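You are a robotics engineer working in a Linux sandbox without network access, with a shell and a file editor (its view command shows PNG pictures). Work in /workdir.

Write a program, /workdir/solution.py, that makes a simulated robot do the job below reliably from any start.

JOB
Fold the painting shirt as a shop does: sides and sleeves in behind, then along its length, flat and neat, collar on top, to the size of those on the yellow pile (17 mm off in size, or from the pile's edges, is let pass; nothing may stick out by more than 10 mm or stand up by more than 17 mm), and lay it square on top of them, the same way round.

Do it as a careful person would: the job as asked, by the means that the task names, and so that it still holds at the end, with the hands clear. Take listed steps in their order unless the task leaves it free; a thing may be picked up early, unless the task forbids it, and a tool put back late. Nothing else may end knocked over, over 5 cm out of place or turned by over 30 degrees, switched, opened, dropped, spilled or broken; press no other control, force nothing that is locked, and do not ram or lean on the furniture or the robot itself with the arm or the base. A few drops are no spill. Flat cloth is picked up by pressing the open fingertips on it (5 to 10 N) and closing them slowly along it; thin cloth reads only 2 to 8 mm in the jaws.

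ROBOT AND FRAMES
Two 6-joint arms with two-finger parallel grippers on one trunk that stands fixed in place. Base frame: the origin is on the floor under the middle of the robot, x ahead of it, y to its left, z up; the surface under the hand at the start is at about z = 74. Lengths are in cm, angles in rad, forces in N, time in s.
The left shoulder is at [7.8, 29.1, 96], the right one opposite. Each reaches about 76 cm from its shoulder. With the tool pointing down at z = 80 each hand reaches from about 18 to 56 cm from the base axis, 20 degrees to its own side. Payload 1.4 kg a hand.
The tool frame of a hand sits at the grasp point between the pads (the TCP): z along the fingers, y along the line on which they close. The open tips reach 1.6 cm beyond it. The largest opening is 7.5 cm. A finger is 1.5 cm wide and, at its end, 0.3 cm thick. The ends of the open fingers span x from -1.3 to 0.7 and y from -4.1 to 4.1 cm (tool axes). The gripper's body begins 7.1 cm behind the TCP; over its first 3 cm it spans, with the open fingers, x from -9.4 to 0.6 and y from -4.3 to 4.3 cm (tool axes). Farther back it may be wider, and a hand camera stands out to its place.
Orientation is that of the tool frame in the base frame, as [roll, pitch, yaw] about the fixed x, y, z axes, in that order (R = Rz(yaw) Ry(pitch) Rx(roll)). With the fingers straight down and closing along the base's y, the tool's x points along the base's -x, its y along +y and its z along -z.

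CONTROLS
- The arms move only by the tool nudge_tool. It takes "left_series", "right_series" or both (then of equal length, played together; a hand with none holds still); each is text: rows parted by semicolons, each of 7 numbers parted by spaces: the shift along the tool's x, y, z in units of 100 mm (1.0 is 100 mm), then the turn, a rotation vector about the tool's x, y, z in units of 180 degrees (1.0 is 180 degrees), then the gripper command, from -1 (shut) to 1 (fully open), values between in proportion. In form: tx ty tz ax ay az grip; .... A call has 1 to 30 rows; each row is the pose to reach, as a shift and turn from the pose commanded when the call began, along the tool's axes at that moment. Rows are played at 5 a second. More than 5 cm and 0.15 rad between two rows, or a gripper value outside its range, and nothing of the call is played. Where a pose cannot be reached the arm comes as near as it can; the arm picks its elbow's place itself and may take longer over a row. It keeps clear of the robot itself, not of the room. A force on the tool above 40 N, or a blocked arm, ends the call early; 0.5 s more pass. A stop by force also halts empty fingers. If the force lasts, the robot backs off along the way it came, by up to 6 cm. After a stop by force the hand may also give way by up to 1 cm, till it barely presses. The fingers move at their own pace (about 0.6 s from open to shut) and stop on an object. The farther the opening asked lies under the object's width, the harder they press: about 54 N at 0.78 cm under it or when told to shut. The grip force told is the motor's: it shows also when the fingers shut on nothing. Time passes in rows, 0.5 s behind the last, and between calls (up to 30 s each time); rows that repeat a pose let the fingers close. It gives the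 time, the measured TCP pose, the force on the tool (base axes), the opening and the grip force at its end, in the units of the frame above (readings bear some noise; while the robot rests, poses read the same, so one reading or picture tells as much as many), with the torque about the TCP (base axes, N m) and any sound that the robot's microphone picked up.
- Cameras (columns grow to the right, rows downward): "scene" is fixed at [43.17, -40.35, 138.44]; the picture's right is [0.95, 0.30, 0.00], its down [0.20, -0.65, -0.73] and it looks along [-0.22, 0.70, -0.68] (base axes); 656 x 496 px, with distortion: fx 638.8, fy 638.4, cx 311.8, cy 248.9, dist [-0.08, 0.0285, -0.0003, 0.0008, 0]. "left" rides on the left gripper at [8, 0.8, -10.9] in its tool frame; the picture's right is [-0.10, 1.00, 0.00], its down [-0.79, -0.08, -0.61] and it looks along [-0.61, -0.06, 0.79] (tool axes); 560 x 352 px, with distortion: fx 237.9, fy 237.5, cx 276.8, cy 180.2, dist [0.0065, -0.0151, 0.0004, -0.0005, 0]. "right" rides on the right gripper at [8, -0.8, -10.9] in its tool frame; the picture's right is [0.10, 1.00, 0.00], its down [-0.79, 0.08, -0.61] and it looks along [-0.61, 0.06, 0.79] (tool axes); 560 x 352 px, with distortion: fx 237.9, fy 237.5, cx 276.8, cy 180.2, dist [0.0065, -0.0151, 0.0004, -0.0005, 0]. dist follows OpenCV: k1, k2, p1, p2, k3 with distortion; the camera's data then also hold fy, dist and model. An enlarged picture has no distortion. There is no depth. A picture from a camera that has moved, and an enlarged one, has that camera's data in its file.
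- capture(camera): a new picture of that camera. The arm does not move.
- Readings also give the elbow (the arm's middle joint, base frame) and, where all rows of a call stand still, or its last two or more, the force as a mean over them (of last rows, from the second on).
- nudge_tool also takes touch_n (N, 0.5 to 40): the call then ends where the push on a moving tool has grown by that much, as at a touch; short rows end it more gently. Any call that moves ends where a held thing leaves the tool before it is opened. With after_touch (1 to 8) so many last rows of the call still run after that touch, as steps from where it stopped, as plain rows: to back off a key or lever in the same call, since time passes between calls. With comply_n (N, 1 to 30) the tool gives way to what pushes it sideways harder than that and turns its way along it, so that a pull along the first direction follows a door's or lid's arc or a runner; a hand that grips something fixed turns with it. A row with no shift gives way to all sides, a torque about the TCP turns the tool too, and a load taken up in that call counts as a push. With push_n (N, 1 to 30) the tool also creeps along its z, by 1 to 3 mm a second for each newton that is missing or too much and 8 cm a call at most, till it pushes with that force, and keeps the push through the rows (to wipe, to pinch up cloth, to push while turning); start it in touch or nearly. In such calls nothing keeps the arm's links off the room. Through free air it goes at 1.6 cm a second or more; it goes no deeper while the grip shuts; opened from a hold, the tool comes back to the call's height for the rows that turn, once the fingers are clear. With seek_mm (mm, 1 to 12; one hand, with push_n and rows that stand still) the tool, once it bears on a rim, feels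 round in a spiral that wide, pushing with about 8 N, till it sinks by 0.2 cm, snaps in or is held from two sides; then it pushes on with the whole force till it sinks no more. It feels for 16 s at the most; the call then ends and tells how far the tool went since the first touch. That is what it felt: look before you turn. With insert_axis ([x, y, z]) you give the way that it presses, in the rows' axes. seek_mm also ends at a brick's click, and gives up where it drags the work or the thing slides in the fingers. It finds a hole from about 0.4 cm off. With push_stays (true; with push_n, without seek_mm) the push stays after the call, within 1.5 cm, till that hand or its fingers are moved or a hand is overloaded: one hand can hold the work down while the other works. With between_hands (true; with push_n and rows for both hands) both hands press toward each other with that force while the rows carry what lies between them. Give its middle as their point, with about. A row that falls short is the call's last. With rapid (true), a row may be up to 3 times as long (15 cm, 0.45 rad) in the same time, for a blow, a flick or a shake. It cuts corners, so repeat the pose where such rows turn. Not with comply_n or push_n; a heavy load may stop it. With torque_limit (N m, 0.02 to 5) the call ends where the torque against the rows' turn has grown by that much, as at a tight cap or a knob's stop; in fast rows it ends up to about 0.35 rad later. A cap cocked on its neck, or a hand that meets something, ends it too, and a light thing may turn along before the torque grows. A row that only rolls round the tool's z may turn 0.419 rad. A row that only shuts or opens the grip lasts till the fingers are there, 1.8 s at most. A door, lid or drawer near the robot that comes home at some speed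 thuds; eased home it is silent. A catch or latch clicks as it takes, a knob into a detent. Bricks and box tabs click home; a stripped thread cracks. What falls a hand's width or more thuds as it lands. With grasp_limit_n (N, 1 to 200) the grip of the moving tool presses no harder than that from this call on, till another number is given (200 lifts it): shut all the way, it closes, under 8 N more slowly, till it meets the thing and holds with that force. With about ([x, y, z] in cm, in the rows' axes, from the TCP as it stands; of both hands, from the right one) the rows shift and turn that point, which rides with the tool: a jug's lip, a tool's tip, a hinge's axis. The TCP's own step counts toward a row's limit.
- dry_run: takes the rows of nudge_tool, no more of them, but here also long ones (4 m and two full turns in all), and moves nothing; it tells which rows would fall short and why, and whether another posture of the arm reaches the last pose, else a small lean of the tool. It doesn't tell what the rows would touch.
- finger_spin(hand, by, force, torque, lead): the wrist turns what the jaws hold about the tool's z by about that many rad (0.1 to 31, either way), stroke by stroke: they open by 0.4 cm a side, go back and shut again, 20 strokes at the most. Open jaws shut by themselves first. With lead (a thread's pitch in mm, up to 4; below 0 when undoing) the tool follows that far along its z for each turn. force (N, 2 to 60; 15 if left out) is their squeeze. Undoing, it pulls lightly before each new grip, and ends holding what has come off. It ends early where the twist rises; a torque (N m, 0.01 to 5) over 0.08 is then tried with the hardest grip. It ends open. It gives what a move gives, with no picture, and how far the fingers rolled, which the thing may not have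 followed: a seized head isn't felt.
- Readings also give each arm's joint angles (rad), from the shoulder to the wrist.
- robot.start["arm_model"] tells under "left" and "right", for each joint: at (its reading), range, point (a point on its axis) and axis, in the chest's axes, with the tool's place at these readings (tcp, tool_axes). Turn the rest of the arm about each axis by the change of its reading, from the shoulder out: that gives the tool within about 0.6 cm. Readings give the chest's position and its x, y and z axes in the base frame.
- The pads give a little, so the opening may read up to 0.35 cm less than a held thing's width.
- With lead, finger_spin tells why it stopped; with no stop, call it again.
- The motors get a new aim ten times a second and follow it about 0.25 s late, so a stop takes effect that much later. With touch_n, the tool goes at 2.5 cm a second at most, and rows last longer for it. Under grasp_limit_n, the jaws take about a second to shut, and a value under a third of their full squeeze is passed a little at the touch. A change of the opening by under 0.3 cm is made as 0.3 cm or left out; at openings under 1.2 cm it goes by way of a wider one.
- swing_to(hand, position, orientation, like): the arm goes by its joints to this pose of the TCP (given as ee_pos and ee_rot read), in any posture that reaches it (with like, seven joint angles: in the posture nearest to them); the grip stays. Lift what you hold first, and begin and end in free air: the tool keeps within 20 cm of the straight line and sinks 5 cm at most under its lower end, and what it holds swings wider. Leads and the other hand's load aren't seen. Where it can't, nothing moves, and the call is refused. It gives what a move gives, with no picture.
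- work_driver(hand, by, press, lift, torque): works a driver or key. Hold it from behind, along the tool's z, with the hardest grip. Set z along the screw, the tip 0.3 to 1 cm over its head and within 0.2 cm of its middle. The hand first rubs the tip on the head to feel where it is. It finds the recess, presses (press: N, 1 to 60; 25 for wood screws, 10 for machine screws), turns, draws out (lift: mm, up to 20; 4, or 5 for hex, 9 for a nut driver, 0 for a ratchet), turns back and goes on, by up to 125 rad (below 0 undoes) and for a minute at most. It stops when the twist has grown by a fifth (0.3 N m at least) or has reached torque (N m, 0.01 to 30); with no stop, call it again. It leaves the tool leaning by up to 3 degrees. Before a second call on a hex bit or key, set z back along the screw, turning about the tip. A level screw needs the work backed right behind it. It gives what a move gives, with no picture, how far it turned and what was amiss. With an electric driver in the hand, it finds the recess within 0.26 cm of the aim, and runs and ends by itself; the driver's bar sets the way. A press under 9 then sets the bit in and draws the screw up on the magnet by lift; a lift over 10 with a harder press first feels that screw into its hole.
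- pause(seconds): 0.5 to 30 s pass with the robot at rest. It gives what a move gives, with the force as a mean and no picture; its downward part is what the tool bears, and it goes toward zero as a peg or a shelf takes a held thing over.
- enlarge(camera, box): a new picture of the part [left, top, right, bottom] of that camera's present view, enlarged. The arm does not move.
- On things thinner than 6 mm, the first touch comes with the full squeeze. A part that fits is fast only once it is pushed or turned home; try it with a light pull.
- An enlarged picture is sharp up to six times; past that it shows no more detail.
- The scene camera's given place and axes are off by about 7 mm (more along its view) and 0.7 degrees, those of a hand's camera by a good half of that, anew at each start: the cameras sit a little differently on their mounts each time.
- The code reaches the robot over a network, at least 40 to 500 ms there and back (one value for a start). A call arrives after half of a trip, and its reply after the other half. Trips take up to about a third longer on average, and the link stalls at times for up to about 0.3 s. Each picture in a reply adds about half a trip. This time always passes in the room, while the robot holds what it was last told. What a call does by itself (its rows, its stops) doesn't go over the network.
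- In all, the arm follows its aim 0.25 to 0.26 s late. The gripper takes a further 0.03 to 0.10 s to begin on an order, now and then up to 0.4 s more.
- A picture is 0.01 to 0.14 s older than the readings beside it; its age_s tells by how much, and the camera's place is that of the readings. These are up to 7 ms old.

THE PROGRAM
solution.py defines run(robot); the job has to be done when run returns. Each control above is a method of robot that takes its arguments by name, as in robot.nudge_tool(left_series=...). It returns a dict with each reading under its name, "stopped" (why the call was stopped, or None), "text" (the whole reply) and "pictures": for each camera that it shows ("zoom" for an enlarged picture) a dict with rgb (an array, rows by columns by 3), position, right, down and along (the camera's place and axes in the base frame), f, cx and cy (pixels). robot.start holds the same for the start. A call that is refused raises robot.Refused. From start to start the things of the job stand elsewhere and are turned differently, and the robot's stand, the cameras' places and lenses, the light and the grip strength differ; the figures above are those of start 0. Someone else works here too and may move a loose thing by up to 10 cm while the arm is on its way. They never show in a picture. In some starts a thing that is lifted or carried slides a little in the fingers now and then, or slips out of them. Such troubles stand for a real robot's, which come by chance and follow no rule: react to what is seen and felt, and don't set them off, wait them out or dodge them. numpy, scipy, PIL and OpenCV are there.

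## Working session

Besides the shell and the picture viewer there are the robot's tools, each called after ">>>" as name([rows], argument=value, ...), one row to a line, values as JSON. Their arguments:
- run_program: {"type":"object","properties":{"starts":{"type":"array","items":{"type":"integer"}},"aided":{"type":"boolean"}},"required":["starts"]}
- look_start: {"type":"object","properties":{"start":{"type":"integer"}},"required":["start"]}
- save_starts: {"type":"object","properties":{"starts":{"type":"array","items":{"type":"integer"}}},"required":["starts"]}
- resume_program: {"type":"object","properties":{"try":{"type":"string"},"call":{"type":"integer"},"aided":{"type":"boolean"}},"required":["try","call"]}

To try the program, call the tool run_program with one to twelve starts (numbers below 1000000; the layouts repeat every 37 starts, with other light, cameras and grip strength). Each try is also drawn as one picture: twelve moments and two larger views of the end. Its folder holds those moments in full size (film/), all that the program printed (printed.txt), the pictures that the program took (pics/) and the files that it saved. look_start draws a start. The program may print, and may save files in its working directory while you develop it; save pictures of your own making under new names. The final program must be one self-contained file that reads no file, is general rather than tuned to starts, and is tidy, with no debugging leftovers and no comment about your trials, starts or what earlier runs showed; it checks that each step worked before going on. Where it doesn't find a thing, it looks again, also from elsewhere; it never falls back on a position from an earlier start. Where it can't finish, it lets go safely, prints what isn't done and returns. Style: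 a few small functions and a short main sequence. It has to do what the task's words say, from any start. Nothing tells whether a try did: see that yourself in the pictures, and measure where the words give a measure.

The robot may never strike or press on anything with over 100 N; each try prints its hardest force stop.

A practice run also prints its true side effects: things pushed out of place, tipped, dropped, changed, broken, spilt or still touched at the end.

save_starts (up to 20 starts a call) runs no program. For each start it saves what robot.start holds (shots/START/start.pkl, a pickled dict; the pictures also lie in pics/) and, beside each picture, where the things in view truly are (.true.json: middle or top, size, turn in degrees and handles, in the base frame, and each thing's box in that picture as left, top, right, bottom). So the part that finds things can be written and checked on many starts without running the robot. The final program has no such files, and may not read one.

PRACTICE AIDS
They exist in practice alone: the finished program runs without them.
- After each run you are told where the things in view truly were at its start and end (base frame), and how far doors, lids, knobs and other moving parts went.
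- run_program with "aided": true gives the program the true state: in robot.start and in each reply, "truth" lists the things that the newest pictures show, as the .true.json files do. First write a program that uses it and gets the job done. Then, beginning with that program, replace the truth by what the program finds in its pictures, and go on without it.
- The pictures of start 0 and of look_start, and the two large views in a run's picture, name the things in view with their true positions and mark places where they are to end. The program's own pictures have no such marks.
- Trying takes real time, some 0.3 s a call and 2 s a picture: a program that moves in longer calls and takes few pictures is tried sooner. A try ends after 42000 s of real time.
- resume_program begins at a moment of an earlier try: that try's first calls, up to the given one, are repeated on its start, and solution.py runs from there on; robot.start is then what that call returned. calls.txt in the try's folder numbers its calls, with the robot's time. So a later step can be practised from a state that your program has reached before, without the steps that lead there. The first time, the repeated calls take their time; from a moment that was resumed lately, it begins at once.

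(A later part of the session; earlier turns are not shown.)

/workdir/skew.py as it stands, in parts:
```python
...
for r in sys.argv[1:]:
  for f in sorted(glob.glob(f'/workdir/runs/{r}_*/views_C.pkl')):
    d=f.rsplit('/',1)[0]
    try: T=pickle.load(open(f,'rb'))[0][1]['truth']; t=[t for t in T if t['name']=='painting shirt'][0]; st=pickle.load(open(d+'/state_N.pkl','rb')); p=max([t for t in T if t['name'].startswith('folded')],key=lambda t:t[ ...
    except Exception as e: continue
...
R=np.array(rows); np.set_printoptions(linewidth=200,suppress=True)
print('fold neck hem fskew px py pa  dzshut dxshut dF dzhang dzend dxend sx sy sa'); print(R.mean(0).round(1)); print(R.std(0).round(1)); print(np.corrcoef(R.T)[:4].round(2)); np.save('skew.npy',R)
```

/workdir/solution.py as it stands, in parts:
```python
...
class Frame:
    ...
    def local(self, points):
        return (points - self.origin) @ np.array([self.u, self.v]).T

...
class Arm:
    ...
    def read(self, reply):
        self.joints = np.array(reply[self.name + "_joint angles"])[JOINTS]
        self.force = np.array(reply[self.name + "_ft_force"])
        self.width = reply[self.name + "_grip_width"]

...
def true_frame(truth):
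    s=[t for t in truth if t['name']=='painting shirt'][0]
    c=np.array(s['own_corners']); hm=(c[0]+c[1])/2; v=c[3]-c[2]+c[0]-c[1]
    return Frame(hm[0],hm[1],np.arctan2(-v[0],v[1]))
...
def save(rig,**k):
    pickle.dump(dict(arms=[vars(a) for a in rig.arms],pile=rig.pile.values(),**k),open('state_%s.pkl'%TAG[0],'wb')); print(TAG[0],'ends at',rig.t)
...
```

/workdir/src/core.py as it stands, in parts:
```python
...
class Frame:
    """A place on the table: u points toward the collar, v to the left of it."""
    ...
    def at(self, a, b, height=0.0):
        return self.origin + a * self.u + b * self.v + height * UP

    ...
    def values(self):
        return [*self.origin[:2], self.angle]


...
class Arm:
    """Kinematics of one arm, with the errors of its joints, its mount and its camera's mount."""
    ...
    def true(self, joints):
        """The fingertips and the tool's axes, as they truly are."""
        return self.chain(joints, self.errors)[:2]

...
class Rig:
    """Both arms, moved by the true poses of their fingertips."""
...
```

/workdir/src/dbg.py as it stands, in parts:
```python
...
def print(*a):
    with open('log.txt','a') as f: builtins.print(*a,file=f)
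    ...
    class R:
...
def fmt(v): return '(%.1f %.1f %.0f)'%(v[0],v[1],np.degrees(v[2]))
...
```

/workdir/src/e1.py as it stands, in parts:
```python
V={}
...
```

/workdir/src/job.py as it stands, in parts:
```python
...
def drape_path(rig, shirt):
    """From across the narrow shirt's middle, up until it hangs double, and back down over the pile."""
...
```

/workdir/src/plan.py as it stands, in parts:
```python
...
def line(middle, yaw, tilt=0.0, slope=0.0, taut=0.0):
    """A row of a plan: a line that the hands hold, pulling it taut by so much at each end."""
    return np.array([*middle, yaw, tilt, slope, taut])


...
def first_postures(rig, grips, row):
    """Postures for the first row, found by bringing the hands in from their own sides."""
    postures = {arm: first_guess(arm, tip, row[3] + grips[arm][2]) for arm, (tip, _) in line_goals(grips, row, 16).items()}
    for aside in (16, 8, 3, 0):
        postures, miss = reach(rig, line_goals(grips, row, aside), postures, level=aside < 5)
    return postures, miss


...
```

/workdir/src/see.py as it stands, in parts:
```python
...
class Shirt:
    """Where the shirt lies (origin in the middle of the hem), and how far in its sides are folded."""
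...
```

```bash
cd /workdir; export OMP_NUM_THREADS=1; cat > dp.py <<'E'
"dp.py RUN_startN...: the planned leans along the drape path"
import sys,pickle,numpy as np, solution as s
s.print=lambda *a:None
def load(d,tag='N'):
    st=pickle.load(open(f'runs/{d}/state_{tag}.pkl','rb')); rig=s.Rig.__new__(s.Rig); rig.arms=[]
    for v in st['arms']: a=s.Arm.__new__(s.Arm); vars(a).update(v); rig.arms.append(a)
    rig.left,rig.right=rig.arms; rig.pile=s.Frame(*st['pile']); s.V.update(s.BASE)
    return rig,('shirt' in st) and s.Shirt(s.Frame(*st['shirt'][0]),st['shirt'][1])
if __name__=='__main__':
  for d in sys.argv[1:]:
    rig,sh=load(d); a,b,c=s.drape_path(rig,sh); P=a+b[1:]+c[1:]; print(d,s.fmt(rig.pile.values()))
    for arm in rig.arms:
        o=[]
        for i in (0,9,18,21,24,27,30):
            F=sh.place if i<10 else rig.pile; tip,R=arm.true(P[i][arm]); z=R[:,2]; y=R[:,1]*np.sign(R[:,1]@F.u)
            o.append('%4.0f %3.0f %3.0f'%tuple(np.degrees([np.arctan2(z@F.v,-z[2]),np.arctan2(y@F.v,y@F.u),np.arcsin(y[2])])))
        print(arm.name[0],'camside %+.0f'%np.sign(R[:,0]@F.v),' |'.join(o))
E
python dp.py 025_start100 025_start76 025_start90 025_start110 025_start78 025_start93; python - <<'E'
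import cv2,numpy as np
ims=[cv2.imread(f'/workdir/runs/025_start{n}/s_hang_scene.png') for n in (100,76,110,93)]
cv2.imwrite('/workdir/pics/m.png',cv2.resize(np.hstack(ims),None,fx=.6,fy=.6))
E
```

```text
025_start100 (29.7 -26.1 -4)
l camside +1  -46  -1  -0 | -52  -1   0 | -56   1   1 | -53   0   0 | -51  -0   6 | -52  -0  11 | -50   4 -12
r camside +1   29  -1   0 |  38  -2   1 |  31  -3   5 |  32  -2   2 |  35   0   6 |  35   0  11 |  19  14  -5
025_start76 (31.7 -26.2 -4)
l camside +1  -46  -1   0 | -52  -1   0 | -61   1   1 | -58   1   1 | -51  -0   6 | -52  -0  11 | -70  -9  20
r camside +1   29  -1  -0 |  37  -2   1 |  32  -2   3 |  34  -0   1 |  35   0   6 |  35   0  11 |  19  10   2
025_start90 (30.2 -25.9 -4)
l camside +1  -46   1  -0 | -52   1   0 | -58   1   1 | -55   0   0 | -51  -0   6 | -52  -0  11 | -55 -12   2
r camside +1   29   1   0 |  41  -2   2 |  33  -1   2 |  34   0  -0 |  35   0   6 |  35   0  11 |  20  15  -3
025_start110 (37.7 -25.9 19)
l camside +1  -46   4   0 | -55   1  -0 | -69  -2  -1 | -68  -1  -1 | -68  -1   6 | -73  -1  12 | -71  -5  25
r camside -1   42   6  -0 |  53  -4   6 |  28  -5  14 |  29  -3  12 |  32  -6   3 |  26  -8   8 |  20 -12  12
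025_start78 (37.5 -28.8 31)
l camside +1  -46   1  -0 | -52   1   0 | -73  -1   1 | -71  -1   1 | -57  -0   6 | -52   0  11 | -54  -6  12
r camside +1   29   1   0 |  53  -4   7 |  13  -8  17 |  15  -7  14 |  29  -2   8 |  35   0  11 |  36  -1  24
025_start93 (34.4 -25.9 16)
l camside +1  -46  -0   0 | -52   0   0 | -59  -0   0 | -57  -0   0 | -51  -0   6 | -52  -0  11 | -33  -3   7
r camside +1   29   0  -0 |  49  -5   3 |  25  -8  12 |  26  -6   9 |  35   0   6 |  35   0  11 |  45  -0  23
```

View /workdir/pics/m.png

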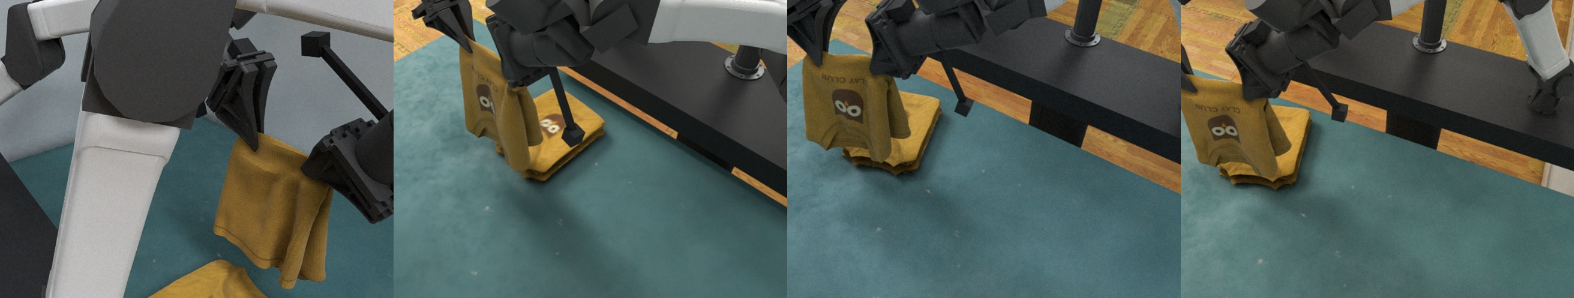

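```bash
cd /workdir; export OMP_NUM_THREADS=1; sed -i 's/he\[1\]/he[-1]/g' skew.py; python skew.py 022 023 024 025
```

```text
022 14    0.0   0.3  -0.1   0.8  45.6 -26.2  23.4   0.2   0.1  -9.2   0.1   0.1   0.3  22.8   3.1  12.8 {c1:(9,8.2),c2:(8.5,7.8),
022 20   -0.3   0.7  -0.7   0.0  34.3 -26.0  14.7   0.0   0.2  -8.9   0.3   0.3   0.7  20.0   4.7  11.3 {pat:5.2}
022 22   -0.5  -2.2  -0.7  -0.1  34.7 -26.1  14.3   0.1  -0.3  -8.7   0.4   0.4   0.1  23.7   3.6   9.0 {c1:(9.3,9),c2:(7.8,7.6),
022 23   -0.3  -1.4   2.3   1.0  31.2 -26.3  10.8   0.1  -0.2  -8.9   0.1   0.1   0.1  22.1   4.5   8.7 {half:3.5}
022 3    -0.7   0.8  -0.4   0.8  36.9 -25.8  21.0   0.1   0.2  -8.9   0.5   0.5   0.3  21.5   4.3   7.3 {drag:1,pat:4.8}
022 31   -0.2  -1.8  -1.3  -0.1  36.6 -26.0  17.2   0.0   0.2  -9.2   0.3   0.3   0.5  22.9   1.0  14.8 {c1:(8.8,8.4),c2:(8.3,8.3
022 32   -0.3  -0.3   3.2  -0.4  35.0 -25.9  16.3   0.0   0.3  -9.2   0.4   0.4   0.6  21.6   4.0   9.5 {half:5}
022 34    0.2  -1.2   0.1  -1.5  36.6 -26.0  13.3   0.1   0.0  -9.0  -0.2  -0.2   0.6  23.0   7.8  11.7 {half:5,w:6,taut:1.2}
022 4    -0.5  -2.0  -1.2  -1.6  37.7 -28.7  31.3  -0.2   0.1  -9.0  -0.5  -0.5   0.9  24.5  13.5  14.1 {}
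022 6    -0.4   0.7  -1.6   1.9  41.7 -25.8  26.0   0.3   0.2  -9.3   0.0   0.0   0.1  23.4   5.9  10.8 {w:4}
022 8    -0.9   1.5   1.3   1.2  37.2 -26.0  16.7  -0.1   0.1  -8.7   0.0   0.0   0.4  22.9   3.0  14.7 {w:6,far:13}
022 9    -0.5  -1.5   0.6  -0.3  31.3 -26.5  10.6   0.2  -0.1  -9.0  -0.2  -0.2   0.4  22.2   8.1  12.1 {far:10,end:-8.8,pat:5.2}
023 14   -0.1  -2.0  -0.7  -0.6  45.8 -25.9  24.4   0.0   0.1  -9.2  -0.2  -0.2   0.7  22.8   3.6  11.6 {w:7.4,half:3.3}
023 20   -0.7  -0.3   1.4   0.0  34.2 -26.1  14.3  -0.1   0.2  -8.9   0.2   0.2   0.4  22.4   4.1  11.5 {pa:6,pb:6}
023 22   -0.5  -2.6  -0.3  -0.6  34.3 -26.0  13.6   0.0   0.1  -8.8   0.1   0.1   0.2  24.0   2.9   7.2 {pb:15}
023 3    -1.3   1.6   1.8   0.9  36.6 -25.9  20.9  -0.1   0.2  -9.0   0.8   0.8   0.8  21.2   4.6   7.9 {taut:1.8,w:6}
023 31   -0.3  -1.0   0.1  -0.1  36.7 -26.3  16.7   0.1   0.0  -9.3   0.6   0.6   0.5  23.1   0.4  14.5 {pb:6,w:7}
023 32   -0.5  -0.4  -1.5  -0.8  34.9 -26.0  16.2   0.0   0.5  -9.2  -0.1  -0.1   1.1  23.6   3.6   7.9 {pb:6,half:3}
023 34   -0.1  -0.5   0.7   1.0  36.5 -25.9  14.2   0.3   0.2 -11.8   0.4   0.4   0.3  23.4   6.6  12.1 {w:7,F:12}
023 6    -0.5  -1.6   3.7  -0.2  41.8 -25.7  26.7   0.4   0.4 -14.3  -0.5  -0.5   0.7  23.5   5.1  11.8 {w:6,F:14}
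023 8    -0.3  -0.7  -3.3   0.8  37.1 -25.9  16.3  -0.3   0.0  -8.9  -0.6  -0.6   0.4  22.9   1.3  15.1 {w:6,half:6.3}
023 9     0.4  -3.8  -1.5  -0.8  31.3 -26.5   8.9   0.3  -0.1  -8.8   0.4   0.4   0.3  22.3   6.3  13.7 {half:6.3,pb:6}
024 40    0.1   0.3   2.3   0.2  36.8 -25.8  20.9   0.1   0.2   1.3   0.2   0.3   0.2  21.9   2.8   9.9 {half:4.8,sh:6}
024 41   -0.1  -0.1  -3.6  -0.2  37.6 -28.8  30.8  -0.2   0.3  -4.8  -0.3  -0.1   0.4  25.5   7.4  12.7 {}
024 43   -0.8  -2.0  -0.2  -0.1  37.0 -26.3  30.9   0.1  -0.3   1.9  -0.5  -0.3   0.4  22.9   7.3   8.5 {half:4.8}
024 45    0.0  -0.4  -0.2   0.4  36.9 -26.1  17.3   0.1   0.4   0.9   0.0   0.1   0.3  23.1   3.0  14.7 {half:4.8,sh:4.9,sf:2}
024 51    0.2   0.4   0.2  -0.1  38.8 -26.4  24.1   0.2   0.2  -1.2  -0.2  -0.5   0.1  22.3   4.0   8.9 {far:9,down:24,sh:4.9,sf:
024 57    0.5   0.2  -2.2  -0.1  34.8 -26.3  15.2  -0.1   0.2   0.5   0.0   0.0   0.1  20.9   3.6  14.1 {sh:4.9,sf:2}
024 59   -0.4  -1.1   0.8   0.6  35.0 -26.2  16.0   0.0   0.3  -0.4   0.1   0.0   0.4  22.6   2.9   9.5 {sh:6}
024 68   -0.4  -2.0   0.8  -0.3  36.4 -26.3  16.8  -0.3  -0.1  -1.9  -0.6  -0.3   0.3  23.0   4.7   8.7 {c1:(10.6,9.3),c2:(9.6,8.
024 69    0.0  -1.1   0.5  -0.6  35.7 -26.6  16.4   0.3   0.4   0.4   0.2  -0.1   0.1  22.6   2.1  12.8 {c1:(10.6,9.3),c2:(9.6,8.
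024 71    0.9  -1.9  -0.7  -0.0  36.3 -26.2  14.3   0.2   0.1   4.1  -0.2   0.1   0.1  22.4   9.0   9.9 {c1:(10.6,9.3),c2:(9.6,8.
025 100   0.1   2.5   3.4   1.5  29.7 -26.1  -4.0   0.2   0.2   2.4  -0.3   0.2   0.2  21.2   3.7  10.1 {st:0.7}
025 109   0.7  -0.7   0.1   0.1  40.0 -24.4  12.1   0.2   0.1   1.5   0.0   0.1   0.1  28.5   5.4  14.9 {st:1.5,slope:0.15}
025 110   1.3  -2.2  -5.2  -0.6  37.7 -25.9  18.6   0.1   0.0  -1.0  -0.0   0.6   0.6  24.9  -1.2  10.0 {st:0.7}
025 76    1.2   0.1   0.5   0.8  31.7 -26.2  -4.2   0.2   0.3   2.8   0.0  -0.2   0.0  21.4   3.6   9.7 {st:1.5}
025 78    0.3  -2.4  -5.3  -1.5  37.5 -28.8  31.2   0.7   0.3  -0.3  -0.4  -0.1   0.5  25.5   8.1  11.0 {st:0.7,slope:0.15}
025 79    0.8  -0.7  -2.1  -0.9  40.5 -25.7  26.1   0.0   0.3  -4.8  -0.5  -0.2   0.2  26.4   6.5  10.2 {}
025 81    0.6   0.8   1.9  -0.3  32.4 -21.9  -0.5   0.0   0.2  -0.9   0.5  -0.1   0.2  22.2   2.4  12.6 {st:0.7,slope:0.15}
025 90    0.7   0.0   2.9   1.6  30.2 -25.9  -4.5   0.1   0.0  -1.4   0.0  -0.1   0.0  22.8   3.7   9.0 {slope:0.15}
025 93   -0.3  -0.8   1.3   0.2  34.4 -25.9  16.2   0.1   0.0  -4.1  -0.5   0.0   0.6  25.6   6.3   9.4 {st:1.5}
025 95    0.5   1.0   0.3   1.1  36.8 -26.1  14.9  -0.1   0.4   0.1  -0.1   0.0   0.2  25.8   7.3  10.0 {slope:0.15}
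025 98    1.1  -1.7  -2.2  -1.1  28.7 -26.1  -4.3   0.3   0.4  -0.5   0.1  -0.3   0.6  22.4   3.0  14.5 {}
fold neck hem fskew px py pa  dzshut dxshut dF dzhang dzend dxend sx sy sa
[ -0.   -0.7  -0.1   0.   36.1 -26.1  16.1   0.1   0.1  -4.9  -0.    0.    0.4  23.1   4.6  11.2]
[0.6 1.3 2.  0.8 3.6 1.  9.1 0.2 0.2 4.9 0.3 0.3 0.3 1.6 2.6 2.3]
[[ 1.   -0.13 -0.3  -0.18 -0.17  0.16 -0.43  0.3   0.17  0.59 -0.11 -0.12 -0.39  0.21 -0.1   0.18]
 [-0.13  1.    0.38  0.64 -0.01  0.28 -0.18 -0.2   0.38  0.11  0.21  0.15 -0.14 -0.27 -0.16 -0.08]
 [-0.3   0.38  1.    0.42 -0.21  0.4  -0.35 -0.04 -0.02 -0.08  0.21  0.08 -0.15 -0.35 -0.04 -0.24]
 [-0.18  0.64  0.42  1.   -0.04  0.26 -0.25 -0.1  -0.05  0.03  0.2   0.23 -0.45 -0.23 -0.25 -0.15]]
```

```bash
cd /workdir; ls runs/025_start95 runs/025_start95/film; python - <<'E'
import cv2,numpy as np,glob
im=cv2.imread('/workdir/runs/025_start95/film.png'); print(im.shape)
E
```

```text
runs/025_start95:
calls.txt
film
film.png
log.txt
pics
printed.txt
s_hang_scene.png
solution.py
state_C.pkl
state_N.pkl
state_P.pkl
views_A.pkl
views_B.pkl
views_C.pkl
views_D.pkl
views_E.pkl
views_N.pkl
views_P.pkl

runs/025_start95/film:
00_0s.png
01_22s.png
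02_34s.png
03_60s.png
04_76s.png
05_92s.png
06_111s.png
07_132s.png
08_147s.png
09_177s.png
10_204s.png
11_221s.png
(1000, 1280, 3)
```

View /workdir/runs/025_start95/film.png

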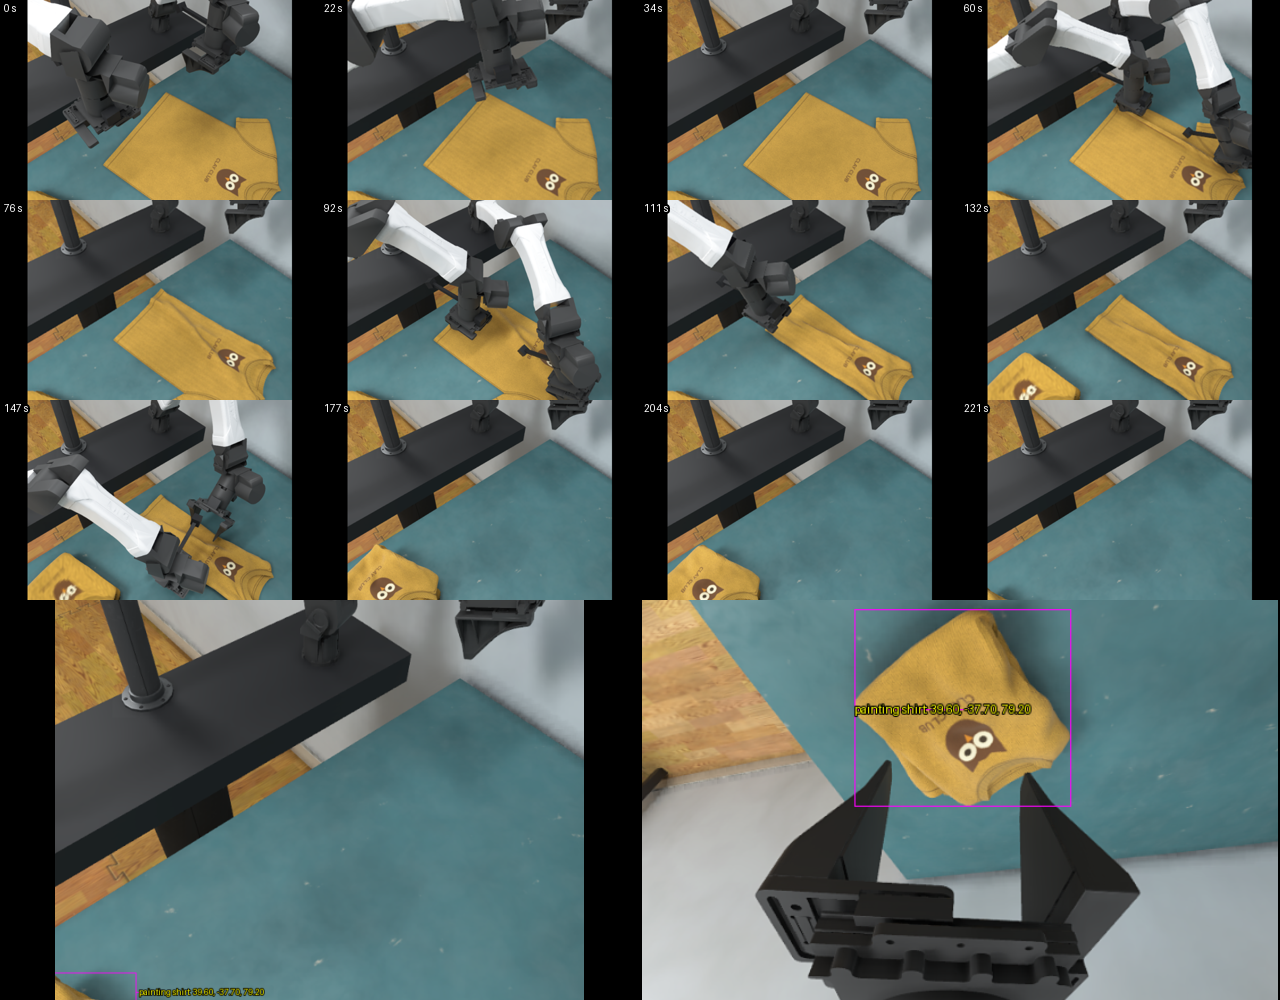

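```bash
cd /workdir; grep -A14 "^def stroke" runs/024_start45/solution.py; for n in 45 51 69; do grep -E "^[CESTU] corners" runs/024_start$n/log.txt; done; python - <<'E'
import pickle
for n in (45,51,69):
  for t in 'CESTU':
    T=pickle.load(open(f'/workdir/runs/024_start{n}/views_{t}.pkl','rb'))[0][1]['truth']; print(n,t,[(x['centre'][:2],x.get('yaw')) for x in T])
E
```

```text
def stroke(rig, start, shift, yaw, height, force):
    """Lay the open fingertips lightly on the folded shirt and draw it along."""
    arm = nearer_arm(rig, rig.pile.origin)
    rows = [[*rig.pile.at(*point, height), rig.pile.angle + yaw, 0] for point in np.linspace(start, np.add(start, shift), 4)]
    path = plan(rig, np.array(rows), [{arm: (0, 0)}], level=True)
    approach(rig, {arm: arm.true(path[0][arm])}, path[0], OPEN)
    follow(rig, [shifted(path[0], up * UP) for up in (5, 2)] + [{arm: arm.pressing(path[0][arm], force)}], OPEN)
    p0, f0 = arm.pose()[0], arm.force[2]  #DEBUG
    follow(rig, [{arm: arm.pressing(postures[arm], force)} for postures in path[1:]], OPEN)
    print('stroke', shift, (rig.pile.local(arm.pose()[0]) - rig.pile.local(p0)).round(1), (p0[2] - TABLE).round(1), (arm.pose()[0][2] - TABLE).round(1), f0, arm.force[2])  #DEBUG
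    follow(rig, [shifted(path[-1], up * UP) for up in (2, 5, 9)], OPEN)


# ---------------------------------------------------------------- the pile

C corners [[7.9, 5.4], [9.4, -5.6], [0.9, 4.0], [2.4, -2.2], [9.1, -0.3]] top 81.4
E corners [[8.2, 5.3], [9.5, -5.6], [0.8, 3.8], [2.4, -2.2], [9.5, -0.4]] top 80.9
S corners [[8.3, 5.6], [9.5, -5.5], [0.8, 4.0], [2.4, -2.1], [9.6, -0.0]] top 80.9
T corners [[8.4, 5.7], [9.5, -5.5], [1.5, 3.9], [2.5, -2.2], [9.9, -0.0]] top 81.0
U corners [[8.4, 5.7], [9.5, -5.5], [1.5, 3.9], [2.5, -2.2], [9.9, -0.0]] top 81.0
C corners [[5.7, 3.4], [5.1, -2.5], [2.4, 6.5], [2.7, -3.1], [9.1, 0.7]] top 82.4
E corners [[5.9, 3.4], [6.0, -2.5], [2.9, 6.7], [2.8, -3.1], [10.0, 0.8]] top 81.6
S corners [[5.9, 3.5], [6.0, -2.5], [2.9, 6.7], [2.9, -3.2], [9.9, 0.8]] top 81.6
T corners [[6.0, 3.4], [6.1, -2.6], [3.1, 6.7], [2.9, -3.2], [10.1, 0.7]] top 81.7
U corners [[5.9, 3.5], [6.1, -2.6], [3.0, 6.6], [2.9, -3.2], [10.1, 0.7]] top 81.7
C corners [[7.1, 5.0], [7.6, -4.0], [1.9, 3.8], [1.7, -0.7], [8.5, -1.1]] top 82.4
E corners [[8.0, 5.3], [8.1, -4.1], [2.1, 4.2], [1.6, -1.1], [9.4, -1.1]] top 81.2
S corners [[8.1, 5.4], [8.1, -4.0], [2.2, 4.4], [1.6, -1.0], [9.4, -0.8]] top 81.2
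T corners [[8.2, 5.3], [8.1, -4.0], [2.4, 4.3], [1.7, -1.0], [9.5, -0.9]] top 81.4
U corners [[8.2, 5.3], [8.1, -4.0], [2.3, 4.3], [1.7, -1.0], [9.5, -0.9]] top 81.3
45 C [([35.8, -26.2], None), ([37.6, -25.8], -74.0), ([38.6, -25.1], -74.0)]
45 E [([36.0, -26.1], None), ([37.6, -25.8], -74.0), ([38.6, -25.1], -74.0)]
45 S [([36.0, -26.0], None), ([37.6, -25.8], -74.0), ([38.6, -25.1], -74.0)]
45 T [([36.4, -25.9], None), ([37.6, -25.8], -74.0), ([38.6, -25.1], -74.0)]
45 U [([36.3, -25.9], None), ([37.6, -25.8], -74.0), ([38.6, -25.1], -74.0)]
51 C [([37.5, -26.3], None), ([39.6, -26.0], -67.0), ([40.5, -25.7], -67.0)]
51 E [([37.9, -26.2], None), ([39.6, -26.0], -67.0), ([40.5, -25.7], -67.0)]
51 S [([37.9, -26.2], None), ([39.6, -26.0], -67.0), ([40.5, -25.7], -67.0)]
51 T [([38.0, -26.1], None), ([39.6, -26.0], -67.0), ([40.5, -25.7], -67.0)]
51 U [([38.0, -26.2], None), ([39.6, -26.0], -67.0), ([40.5, -25.7], -67.0)]
69 C [([35.1, -26.4], None), ([37.1, -26.1], -74.0), ([37.9, -25.3], -74.0)]
69 E [([35.4, -26.4], None), ([37.1, -26.1], -74.0), ([37.9, -25.3], -74.0)]
69 S [([35.4, -26.3], None), ([37.1, -26.1], -74.0), ([37.9, -25.3], -74.0)]
69 T [([35.5, -26.3], None), ([37.1, -26.1], -74.0), ([37.9, -25.3], -74.0)]
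69 U [([35.5, -26.3], None), ([37.1, -26.1], -74.0), ([37.9, -25.3], -74.0)]
```

```bash
cd /workdir; export OMP_NUM_THREADS=1; cat > sk2.py <<'E'
import sys,glob,pickle,numpy as np,importlib.util
rows=[]
for r in sys.argv[1:]:
  ds=sorted(glob.glob(f'/workdir/runs/{r}_*/views_C.pkl'))
  sp=importlib.util.spec_from_file_location('s',ds[0].rsplit('/',1)[0]+'/solution.py'); s=importlib.util.module_from_spec(sp); sp.loader.exec_module(s); s.print=lambda *a:None
  for f in ds:
    d=f.rsplit('/',1)[0]; L=open(d+'/log.txt').read()
    if 'C corners' not in L: continue
    st=pickle.load(open(d+'/state_N.pkl','rb')); rig=s.Rig.__new__(s.Rig); rig.arms=[]
    for v in st['arms']: a=s.Arm.__new__(s.Arm); vars(a).update(v); rig.arms.append(a)
    rig.left,rig.right=rig.arms; F=rig.pile=s.Frame(*st['pile']); s.V.update(s.BASE); s.V.update(eval(L.split('\n')[0])); sh=s.Shirt(s.Frame(*st['shirt'][0]),st['shirt'][1])
    a,b,c=s.drape_path(rig,sh); P=a+b[1:]+c[1:]
    def ang(arm,i):
        G=sh.place if i<10 else F; R=arm.true(P[i][arm])[1]; z=R[:,2]; y=R[:,1]*np.sign(R[:,1]@G.u); return np.degrees([np.arctan2(z@G.v,-z[2]),np.arctan2(y@G.v,y@G.u)])
    t=[t for t in pickle.load(open(f,'rb'))[0][1]['truth'] if t['name']=='painting shirt'][0]
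    c=F.local(np.array(t['corners'])); c=c[np.argsort(np.arctan2(c[:,1],c[:,0]))][[3,0,2,1]]; o=F.local(np.array(t['own_corners']+[t['neck'],t['centre']])); fold=c[:2,1].mean()
    tb=[t for t in pickle.load(open(d+'/views_B.pkl','rb'))[0][1]['truth'] if t['name']=='painting shirt'][0]
    l,r_=[a.true(P[0][a])[0] for a in rig.arms]; G=s.Frame(*((l+r_)/2)[:2],np.arctan2(*(l-r_)[1::-1])-np.pi/2); ob=G.local(np.array(tb['own_corners']+[tb['neck'],tb['centre']]))
    v=[o[4,1],o[:2,1].mean(),o[5,1],fold,*(ang(rig.left,21)-ang(rig.left,0)),*(ang(rig.right,21)-ang(rig.right,0)),ob[4,1],ob[:2,1].mean(),ob[5,1]]
    rows.append(v); print(d[14:].replace('_start',' ').ljust(7),' '.join('%5.1f'%x for x in v))
R=np.array(rows); np.set_printoptions(linewidth=200,suppress=True)
print('neck hem centre fold dleanL dyawL dleanR dyawR neckB hemB centreB'); print(R.mean(0).round(1)); print(R.std(0).round(1)); print(np.corrcoef(R.T)[:4].round(2)); np.save('skew.npy',R)
for j in range(3):
    X=np.c_[R[:,[4,6,8+j]],np.ones(len(R))]; w=np.linalg.lstsq(X,R[:,j],rcond=None)[0]; print(w.round(3),(R[:,j]-X@w).std().round(2))
E
python sk2.py 024 025
```

```text
024 40    0.4   2.4   0.9   0.1 -14.8  -0.1  -5.5  -5.6  -0.4   0.7  -0.2
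024 41   -0.2  -3.7   0.0  -0.1 -26.9  -0.3 -12.4  -7.1  -1.2  -1.5  -0.3
024 43   -2.8  -1.1  -0.9  -0.8 -22.0  -1.5  -9.6  -8.4  -0.7   0.7  -0.3
024 45   -0.4  -0.2   0.2   0.0 -13.0  -1.5  -2.1  -7.8  -1.4  -0.3  -0.5
024 51    0.5   0.4   0.6   0.2 -22.5  -1.2  -0.9 -10.2  -0.1   0.6  -0.1
024 57    0.6  -1.7   0.1   0.5 -15.2   2.0   2.5  -3.8  -0.5  -1.6  -0.4
024 59   -1.4   0.4   0.2  -0.4 -15.1  -1.6  -0.1  -7.8  -1.1   0.4  -0.2
024 68   -2.3   0.4  -0.3  -0.4 -14.5  -1.4  -2.4  -8.4  -1.2   0.3  -0.5
024 69   -1.1   0.5   0.3   0.0 -14.7   0.3   0.3  -6.0  -0.7  -0.0  -0.2
024 71   -1.1   0.2   0.6   0.9 -13.2  -1.0  -0.9  -8.6  -0.3   1.3  -0.1
025 100   2.6   3.5   1.3   0.1  -7.2   0.9   3.0  -0.5   0.3   0.4   0.0
025 109  -0.1   0.8   0.7   0.7  -9.9  -1.3   0.1  -8.2  -0.5   0.7  -0.3
025 110  -0.9  -3.9   0.0   1.3 -22.4  -5.6 -13.5  -8.3   0.3  -1.2  -0.4
025 76    1.3   1.7   1.7   1.2 -11.6   2.1   4.9   0.7  -0.1  -0.1   0.2
025 78   -2.1  -5.0  -0.8   0.3 -25.4  -1.9 -14.3  -7.9  -0.6  -3.1  -0.3
025 79    0.1  -1.3   0.3   0.8 -21.1   0.6  -6.7  -8.9   0.2  -0.3  -0.1
025 81    1.4   2.5   1.2   0.6  -6.0   2.2   8.6   4.7   0.4  -0.5  -0.1
025 90    0.7   3.6   1.7   0.7  -9.2  -0.6   5.5  -0.7   0.1   1.1   0.5
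025 93   -1.0   1.1   0.1  -0.3 -11.4  -0.3  -3.3  -6.3  -0.9   1.0  -0.4
025 95    1.4   0.8   1.1   0.5 -12.4  -3.2  -1.1  -9.0   0.8   1.5   0.3
025 98   -0.6  -1.1   0.3   1.1 -12.6  -0.7  -7.1  -1.3  -0.5   0.4  -0.1
neck hem centre fold dleanL dyawL dleanR dyawR neckB hemB centreB
[ -0.2   0.    0.4   0.3 -15.3  -0.7  -2.6  -5.7  -0.4   0.   -0.2]
[1.3 2.2 0.7 0.5 5.7 1.7 6.1 3.9 0.6 1.1 0.3]
[[ 1.    0.54  0.85  0.42  0.5   0.44  0.59  0.56  0.65  0.16  0.6 ]
 [ 0.54  1.    0.75 -0.06  0.83  0.43  0.82  0.49  0.28  0.72  0.51]
 [ 0.85  0.75  1.    0.48  0.68  0.38  0.73  0.59  0.58  0.44  0.77]
 [ 0.42 -0.06  0.48  1.    0.18  0.    0.12  0.33  0.59 -0.1   0.42]]
[0.003 0.093 1.181 0.533] 0.85
[0.098 0.162 0.801 1.907] 0.84
[0.034 0.028 1.525 1.281] 0.31
```

```bash
cd /workdir; export OMP_NUM_THREADS=1; cat > t9.py <<'E'
import numpy as np, solution as s, dp
rig,sh=dp.load('025_start93'); g={rig.left:(-4,.9,0),rig.right:(4,-.6,0)}
for far,h,tilt in ((10.5,25.5,0),(10.5,25.5,.4),(8.5,24,.3)):
  print('far',far,'h',h,'tilt',tilt)
  for y in (-25,-19):
    for x in (31,36,41,47):
        o=[]
        for an in (-10,0,10,20,30):
            F=rig.pile=s.Frame(x,y,np.radians(an)); P,m=s.first_postures(rig,g,s.line(F.at(far,0,h),F.angle-np.pi/2,tilt,taut=.7)); t=[]
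            for arm in rig.arms:
                R=arm.true(P[arm])[1]; z=R[:,2]; yy=R[:,1]*np.sign(R[:,1]@F.u); t+=[*np.degrees([np.arcsin(z@F.v),np.arctan2(yy@F.v,yy@F.u)])]
            o.append('%4.0f %3.0f %3.0f %3.0f'%tuple(t))
        print(x,y,' |'.join(o))
E
python t9.py
```

```text
far 10.5 h 25.5 tilt 0
31 -25  -62   1  34  -0 | -55   0  26  -5 | -57   0  23 -12 | -90  -0  -9   2 | -89  -0  -8   1
36 -25  -73   1  34  -2 | -61   0  34 -10 | -57   0  33 -18 | -83  -5 -16  14 | -85  -4 -16   9
41 -25  -85   3  41  -6 | -72   1  43 -14 | -61   0  43 -22 | -72 -16 -37  16 | -83  -6 -23  15
47 -25  -72  16  52 -10 | -86   4  54 -18 | -74   1  53 -26 | -68 -21 -54  14 | -81  -9 -61  -1
31 -19  -53   0  34   0 | -52   0  34   0 | -52  -0  29  -4 | -54  -0  27 -12 | -82  -3 -12   8
36 -19  -65   1  34   0 | -53   0  35  -2 | -53   0  36 -11 | -53   0  37 -19 | -75 -11 -16  21
41 -19  -76   2  34   0 | -64   1  43  -7 | -56   0  46 -15 | -54   0  45 -24 | -88   2 -60   3
47 -19  -83   7  48  -4 | -78   2  55 -12 | -66   1  57 -20 | -58   0  54 -28 | -65 -14 -37  23
far 10.5 h 25.5 tilt 0.4
31 -25  -52   0  34   0 | -52   0  35   0 | -52   0  35   0 | -52   0  35   0 | -52   0  32  -0
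36 -25  -55   0  34   0 | -52   0  35   0 | -52   0  35   0 | -52   0  34   0 | -55  -0  26  -1
41 -25  -69   2  35   0 | -56   0  35   0 | -52   0  35   0 | -55  -0  26  -1 | -63  -0  18  -2
47 -25  -77  13  35   0 | -74   3  35   0 | -61   0  21  -3 | -73  -0   6  -4 | -83  -0  -3  -2
31 -19  -52   0  34   0 | -52   0  34   0 | -52   0  34   0 | -52   0  35   0 | -52  -0  35   0
36 -19  -52   0  34   0 | -52   0  34   0 | -52   0  34   0 | -52   0  35   0 | -53   0  34  -0
41 -19  -55   0  34   0 | -52   0  34   0 | -52   0  35   0 | -52   0  34   0 | -58  -0  23  -1
47 -19  -76   5  34   0 | -61   1  34   0 | -52   0  29  -1 | -66  -0  14  -6 | -83  -0  -3  -3
far 8.5 h 24 tilt 0.3
31 -25  -52   0  34   0 | -52   0  34   0 | -52   0  35   0 | -52   0  34   0 | -52  -0  31  -0
36 -25  -53   0  34   0 | -52   0  34   0 | -52   0  35   0 | -54   0  33  -0 | -57  -0  25  -1
41 -25  -66   1  34   0 | -54   0  34   0 | -52   0  34   0 | -57  -0  24  -1 | -65  -0  16  -2
47 -25  -81   7  35   0 | -70   2  34   0 | -60  -0  21  -3 | -74  -0   6  -4 | -83  -0  -3  -2
31 -19  -52   0  34   0 | -52   0  34   0 | -52   0  34   0 | -52  -0  34   0 | -52  -0  34   0
36 -19  -52   0  34   0 | -52   0  34   0 | -52   0  34   0 | -52   0  34   0 | -52  -0  32  -0
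41 -19  -53   0  34   0 | -52   0  34   0 | -52   0  34   0 | -52   0  33  -0 | -60  -0  21  -2
47 -19  -73   3  34   0 | -58   1  34   0 | -52   0  30  -1 | -66  -0  14  -5 | -76  -0  -3  -3
```

```bash
cd /workdir; export OMP_NUM_THREADS=1; cat > t9.py <<'E'
import numpy as np, solution as s, dp
rig,sh=dp.load('025_start93'); g={rig.left:(-4,.9,0),rig.right:(4,-.6,0)}
def one(x,y,an,far,h,tilt):
    F=rig.pile=s.Frame(x,y,np.radians(an)); P,m=s.first_postures(rig,g,s.line(F.at(far,0,h),F.angle-np.pi/2,tilt,taut=.7)); t=[]
    for arm in rig.arms:
        R=arm.true(P[arm])[1]; z=R[:,2]; yy=R[:,1]*np.sign(R[:,1]@F.u); t+=[*np.degrees([np.arcsin(z@F.v),np.arctan2(yy@F.v,yy@F.u)])]
    return '%4.0f %3.0f %3.0f %3.0f'%tuple(t)
for tilt in (.4,.6,.8):
  print('tilt',tilt)
  for x in (44,49): print(x,' |'.join(one(x,-22,an,8.5,24,tilt) for an in (-2,3,8,13,18)))
for h in (6.2,7.2):
 print('end',h)
 for x in (29,31,33):
  for an in (-5,5): print(x,an,' |'.join(one(x,-25,an,-8.8,h,tilt) for tilt in (0,.1,.2,.3,.4)))
E
python t9.py
```

```text
tilt 0.4
44  -52   0  34   0 | -52   0  35   0 | -52   0  35   0 | -52   0  35   0 | -52   0  33  -0
49  -68   2  35   0 | -61   1  35   0 | -56   0  32  -0 | -57  -0  24  -2 | -64  -0  16  -4
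tilt 0.6
44  -52   0  34   0 | -52   0  35   0 | -52   0  35   0 | -52   0  35   0 | -52   0  35   0
49  -54   0  34   0 | -52   0  35   0 | -52   0  35   0 | -52   0  35   0 | -52   0  33  -0
tilt 0.8
44  -52   0  35   0 | -52   0  35   0 | -52   0  35   0 | -52   0  35   0 | -52   0  35   0
49  -52   0  35   0 | -52   0  35   0 | -52   0  35   0 | -52   0  35   0 | -52   0  35   0
end 6.2
29 -5  -23  -1  47  29 | -17   6  49  30 | -62 -22  42  36 | -23 -28  45  37 | -22 -34  49  38
29 5  -21   1  56  15 | -11  11  55  17 | -11  15  55  19 | -52 -39  55  20 | -27 -50  56  22
31 -5  -48  -1  55  17 | -26  -4  54  19 | -68 -10  54  21 | -69 -12  55  23 | -68 -15  56  25
31 5  -28  -1  44   4 | -15  -2  56   5 | -61 -25  57   7 | -61 -27  56   9 | -61 -29  56  10
33 -5  -52   0  31   1 | -52   0  51   8 | -54  -0  57   9 | -62  -2  56  11 | -68  -2  56  13
33 5  -49  -0  35   0 | -34  -2  41   0 | -40 -16  39  -0 | -68 -15  40   0 | -69 -16  45   1
end 7.2
29 -5  -41  -2  21  20 | -41 -17  11  21 | -24 -18  15  24 | -26 -19  49  35 | -26 -26  52  36
29 5  -39  -3  60  14 | -34  -2  60  16 | -34 -20  60  17 | -30 -39  60  18 | -29 -46  61  20
31 -5  -53  -0  28  10 | -56  -6  17  12 | -21  -2  59  20 | -72 -11  59  21 | -73 -12  60  23
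31 5  -41  -0  37   0 | -31  -0  52   6 | -17   3  62   5 | -10  10  61   7 | -65 -27  61   8
33 -5  -52   0  34   1 | -53  -0  28   2 | -52   0  62   8 | -61  -2  61   9 | -67  -2  61  11
33 5  -52   0  35   0 | -45  -0  35   0 | -30  -2  43   0 | -71 -13  41   0 | -72 -15  47   0
```

```bash
cd /workdir; export OMP_NUM_THREADS=1; cat > t9.py <<'E'
import numpy as np, solution as s, dp
rig,sh=dp.load('025_start93')
def one(x,y,an,far,h,tilt):
    F=rig.pile=s.Frame(x,y,np.radians(an)); P,m=s.first_postures(rig,g,s.line(F.at(far,0,h),F.angle-np.pi/2,tilt,taut=.7)); t=[]
    for arm in rig.arms:
        R=arm.true(P[arm])[1]; z=R[:,2]; yy=R[:,1]*np.sign(R[:,1]@F.u); t+=[*np.degrees([np.arcsin(z@F.v),np.arctan2(yy@F.v,yy@F.u)])]
    return '%4.0f %3.0f %3.0f %3.0f'%tuple(t),m
for g in ({rig.left:(-4,.82,0),rig.right:(4,-.82,np.pi)},{rig.left:(-4,.82,0),rig.right:(4,-.52,0)}):
  print('hang .55')
  for x in (30,38,44,49): print(x,' |'.join(one(x,-22,an,9.5,25,.55)[0] for an in (-2,3,8,13,18)))
  for x in (29,31,33,35,37):
    print(x,' | '.join(' '.join('%.1f'%one(x,-23,an,-8.8+1.3*e,6.2+2.5*e,.4-.4*e)[1] for e in (0,.25,.5,.75,1)) for an in (-4,2,8)))
E
python t9.py
```

```text
hang .55
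30  -50  -0  50   0 | -52  -0  46  -0 | -55  -0  42  -1 | -58  -0  38  -1 | -62  -0  33  -2
38  -50  -0  50   0 | -50  -0  50   0 | -53  -0  45  -1 | -57  -0  40  -1 | -60  -0  35  -2
44  -50  -0  49   0 | -50  -0  50   0 | -51  -0  47  -0 | -56  -0  42  -1 | -60  -0  36  -2
49  -63   2  47   0 | -56   1  47   0 | -52   0  48   0 | -55  -0  43  -1 | -59  -0  37  -2
29 11.8 13.3 4.3 0.7 0.3 | 18.3 10.3 4.1 1.0 0.5 | 19.0 11.0 6.6 1.4 0.9
31 9.7 4.5 1.2 0.3 0.2 | 9.5 4.6 2.1 0.6 0.4 | 9.0 11.6 2.9 1.1 0.6
33 5.7 2.1 0.3 0.2 0.2 | 5.4 1.4 0.6 0.4 0.3 | 4.4 1.9 1.4 0.7 0.6
35 1.6 0.3 0.2 0.2 0.1 | 0.7 0.5 0.4 0.4 0.3 | 1.1 0.8 0.7 0.6 0.5
37 0.3 0.2 0.2 0.1 0.1 | 0.5 0.4 0.4 0.3 0.2 | 0.8 0.7 0.6 0.6 0.5
hang .55
30  -48  -0  32   0 | -48  -0  32   0 | -48  -0  32   0 | -48  -0  32   0 | -48  -0  32   0
38  -48  -0  31   0 | -48  -0  31   0 | -48  -0  32   0 | -48  -0  32   0 | -48  -0  32   0
44  -49   0  31   0 | -48  -0  31   0 | -48  -0  31   0 | -48  -0  32   0 | -48  -0  32   0
49  -63   2  30   0 | -56   1  30   0 | -52   0  30   0 | -49   0  31  -0 | -54  -0  25  -1
29 9.8 5.7 3.0 1.7 1.3 | 9.9 5.7 2.2 0.9 0.4 | 10.2 6.4 2.0 0.6 0.4
31 3.1 2.5 1.7 0.6 0.3 | 9.2 2.6 1.2 0.1 0.1 | 9.6 4.5 0.9 0.1 0.1
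33 1.5 1.1 0.3 0.1 0.1 | 1.5 1.1 0.1 0.1 0.1 | 2.2 1.8 0.4 0.1 0.1
35 0.4 0.1 0.1 0.1 0.1 | 0.4 0.1 0.1 0.1 0.1 | 1.0 0.4 0.1 0.1 0.1
37 0.1 0.1 0.1 0.1 0.1 | 0.1 0.1 0.1 0.1 0.1 | 0.1 0.1 0.1 0.1 0.1
```

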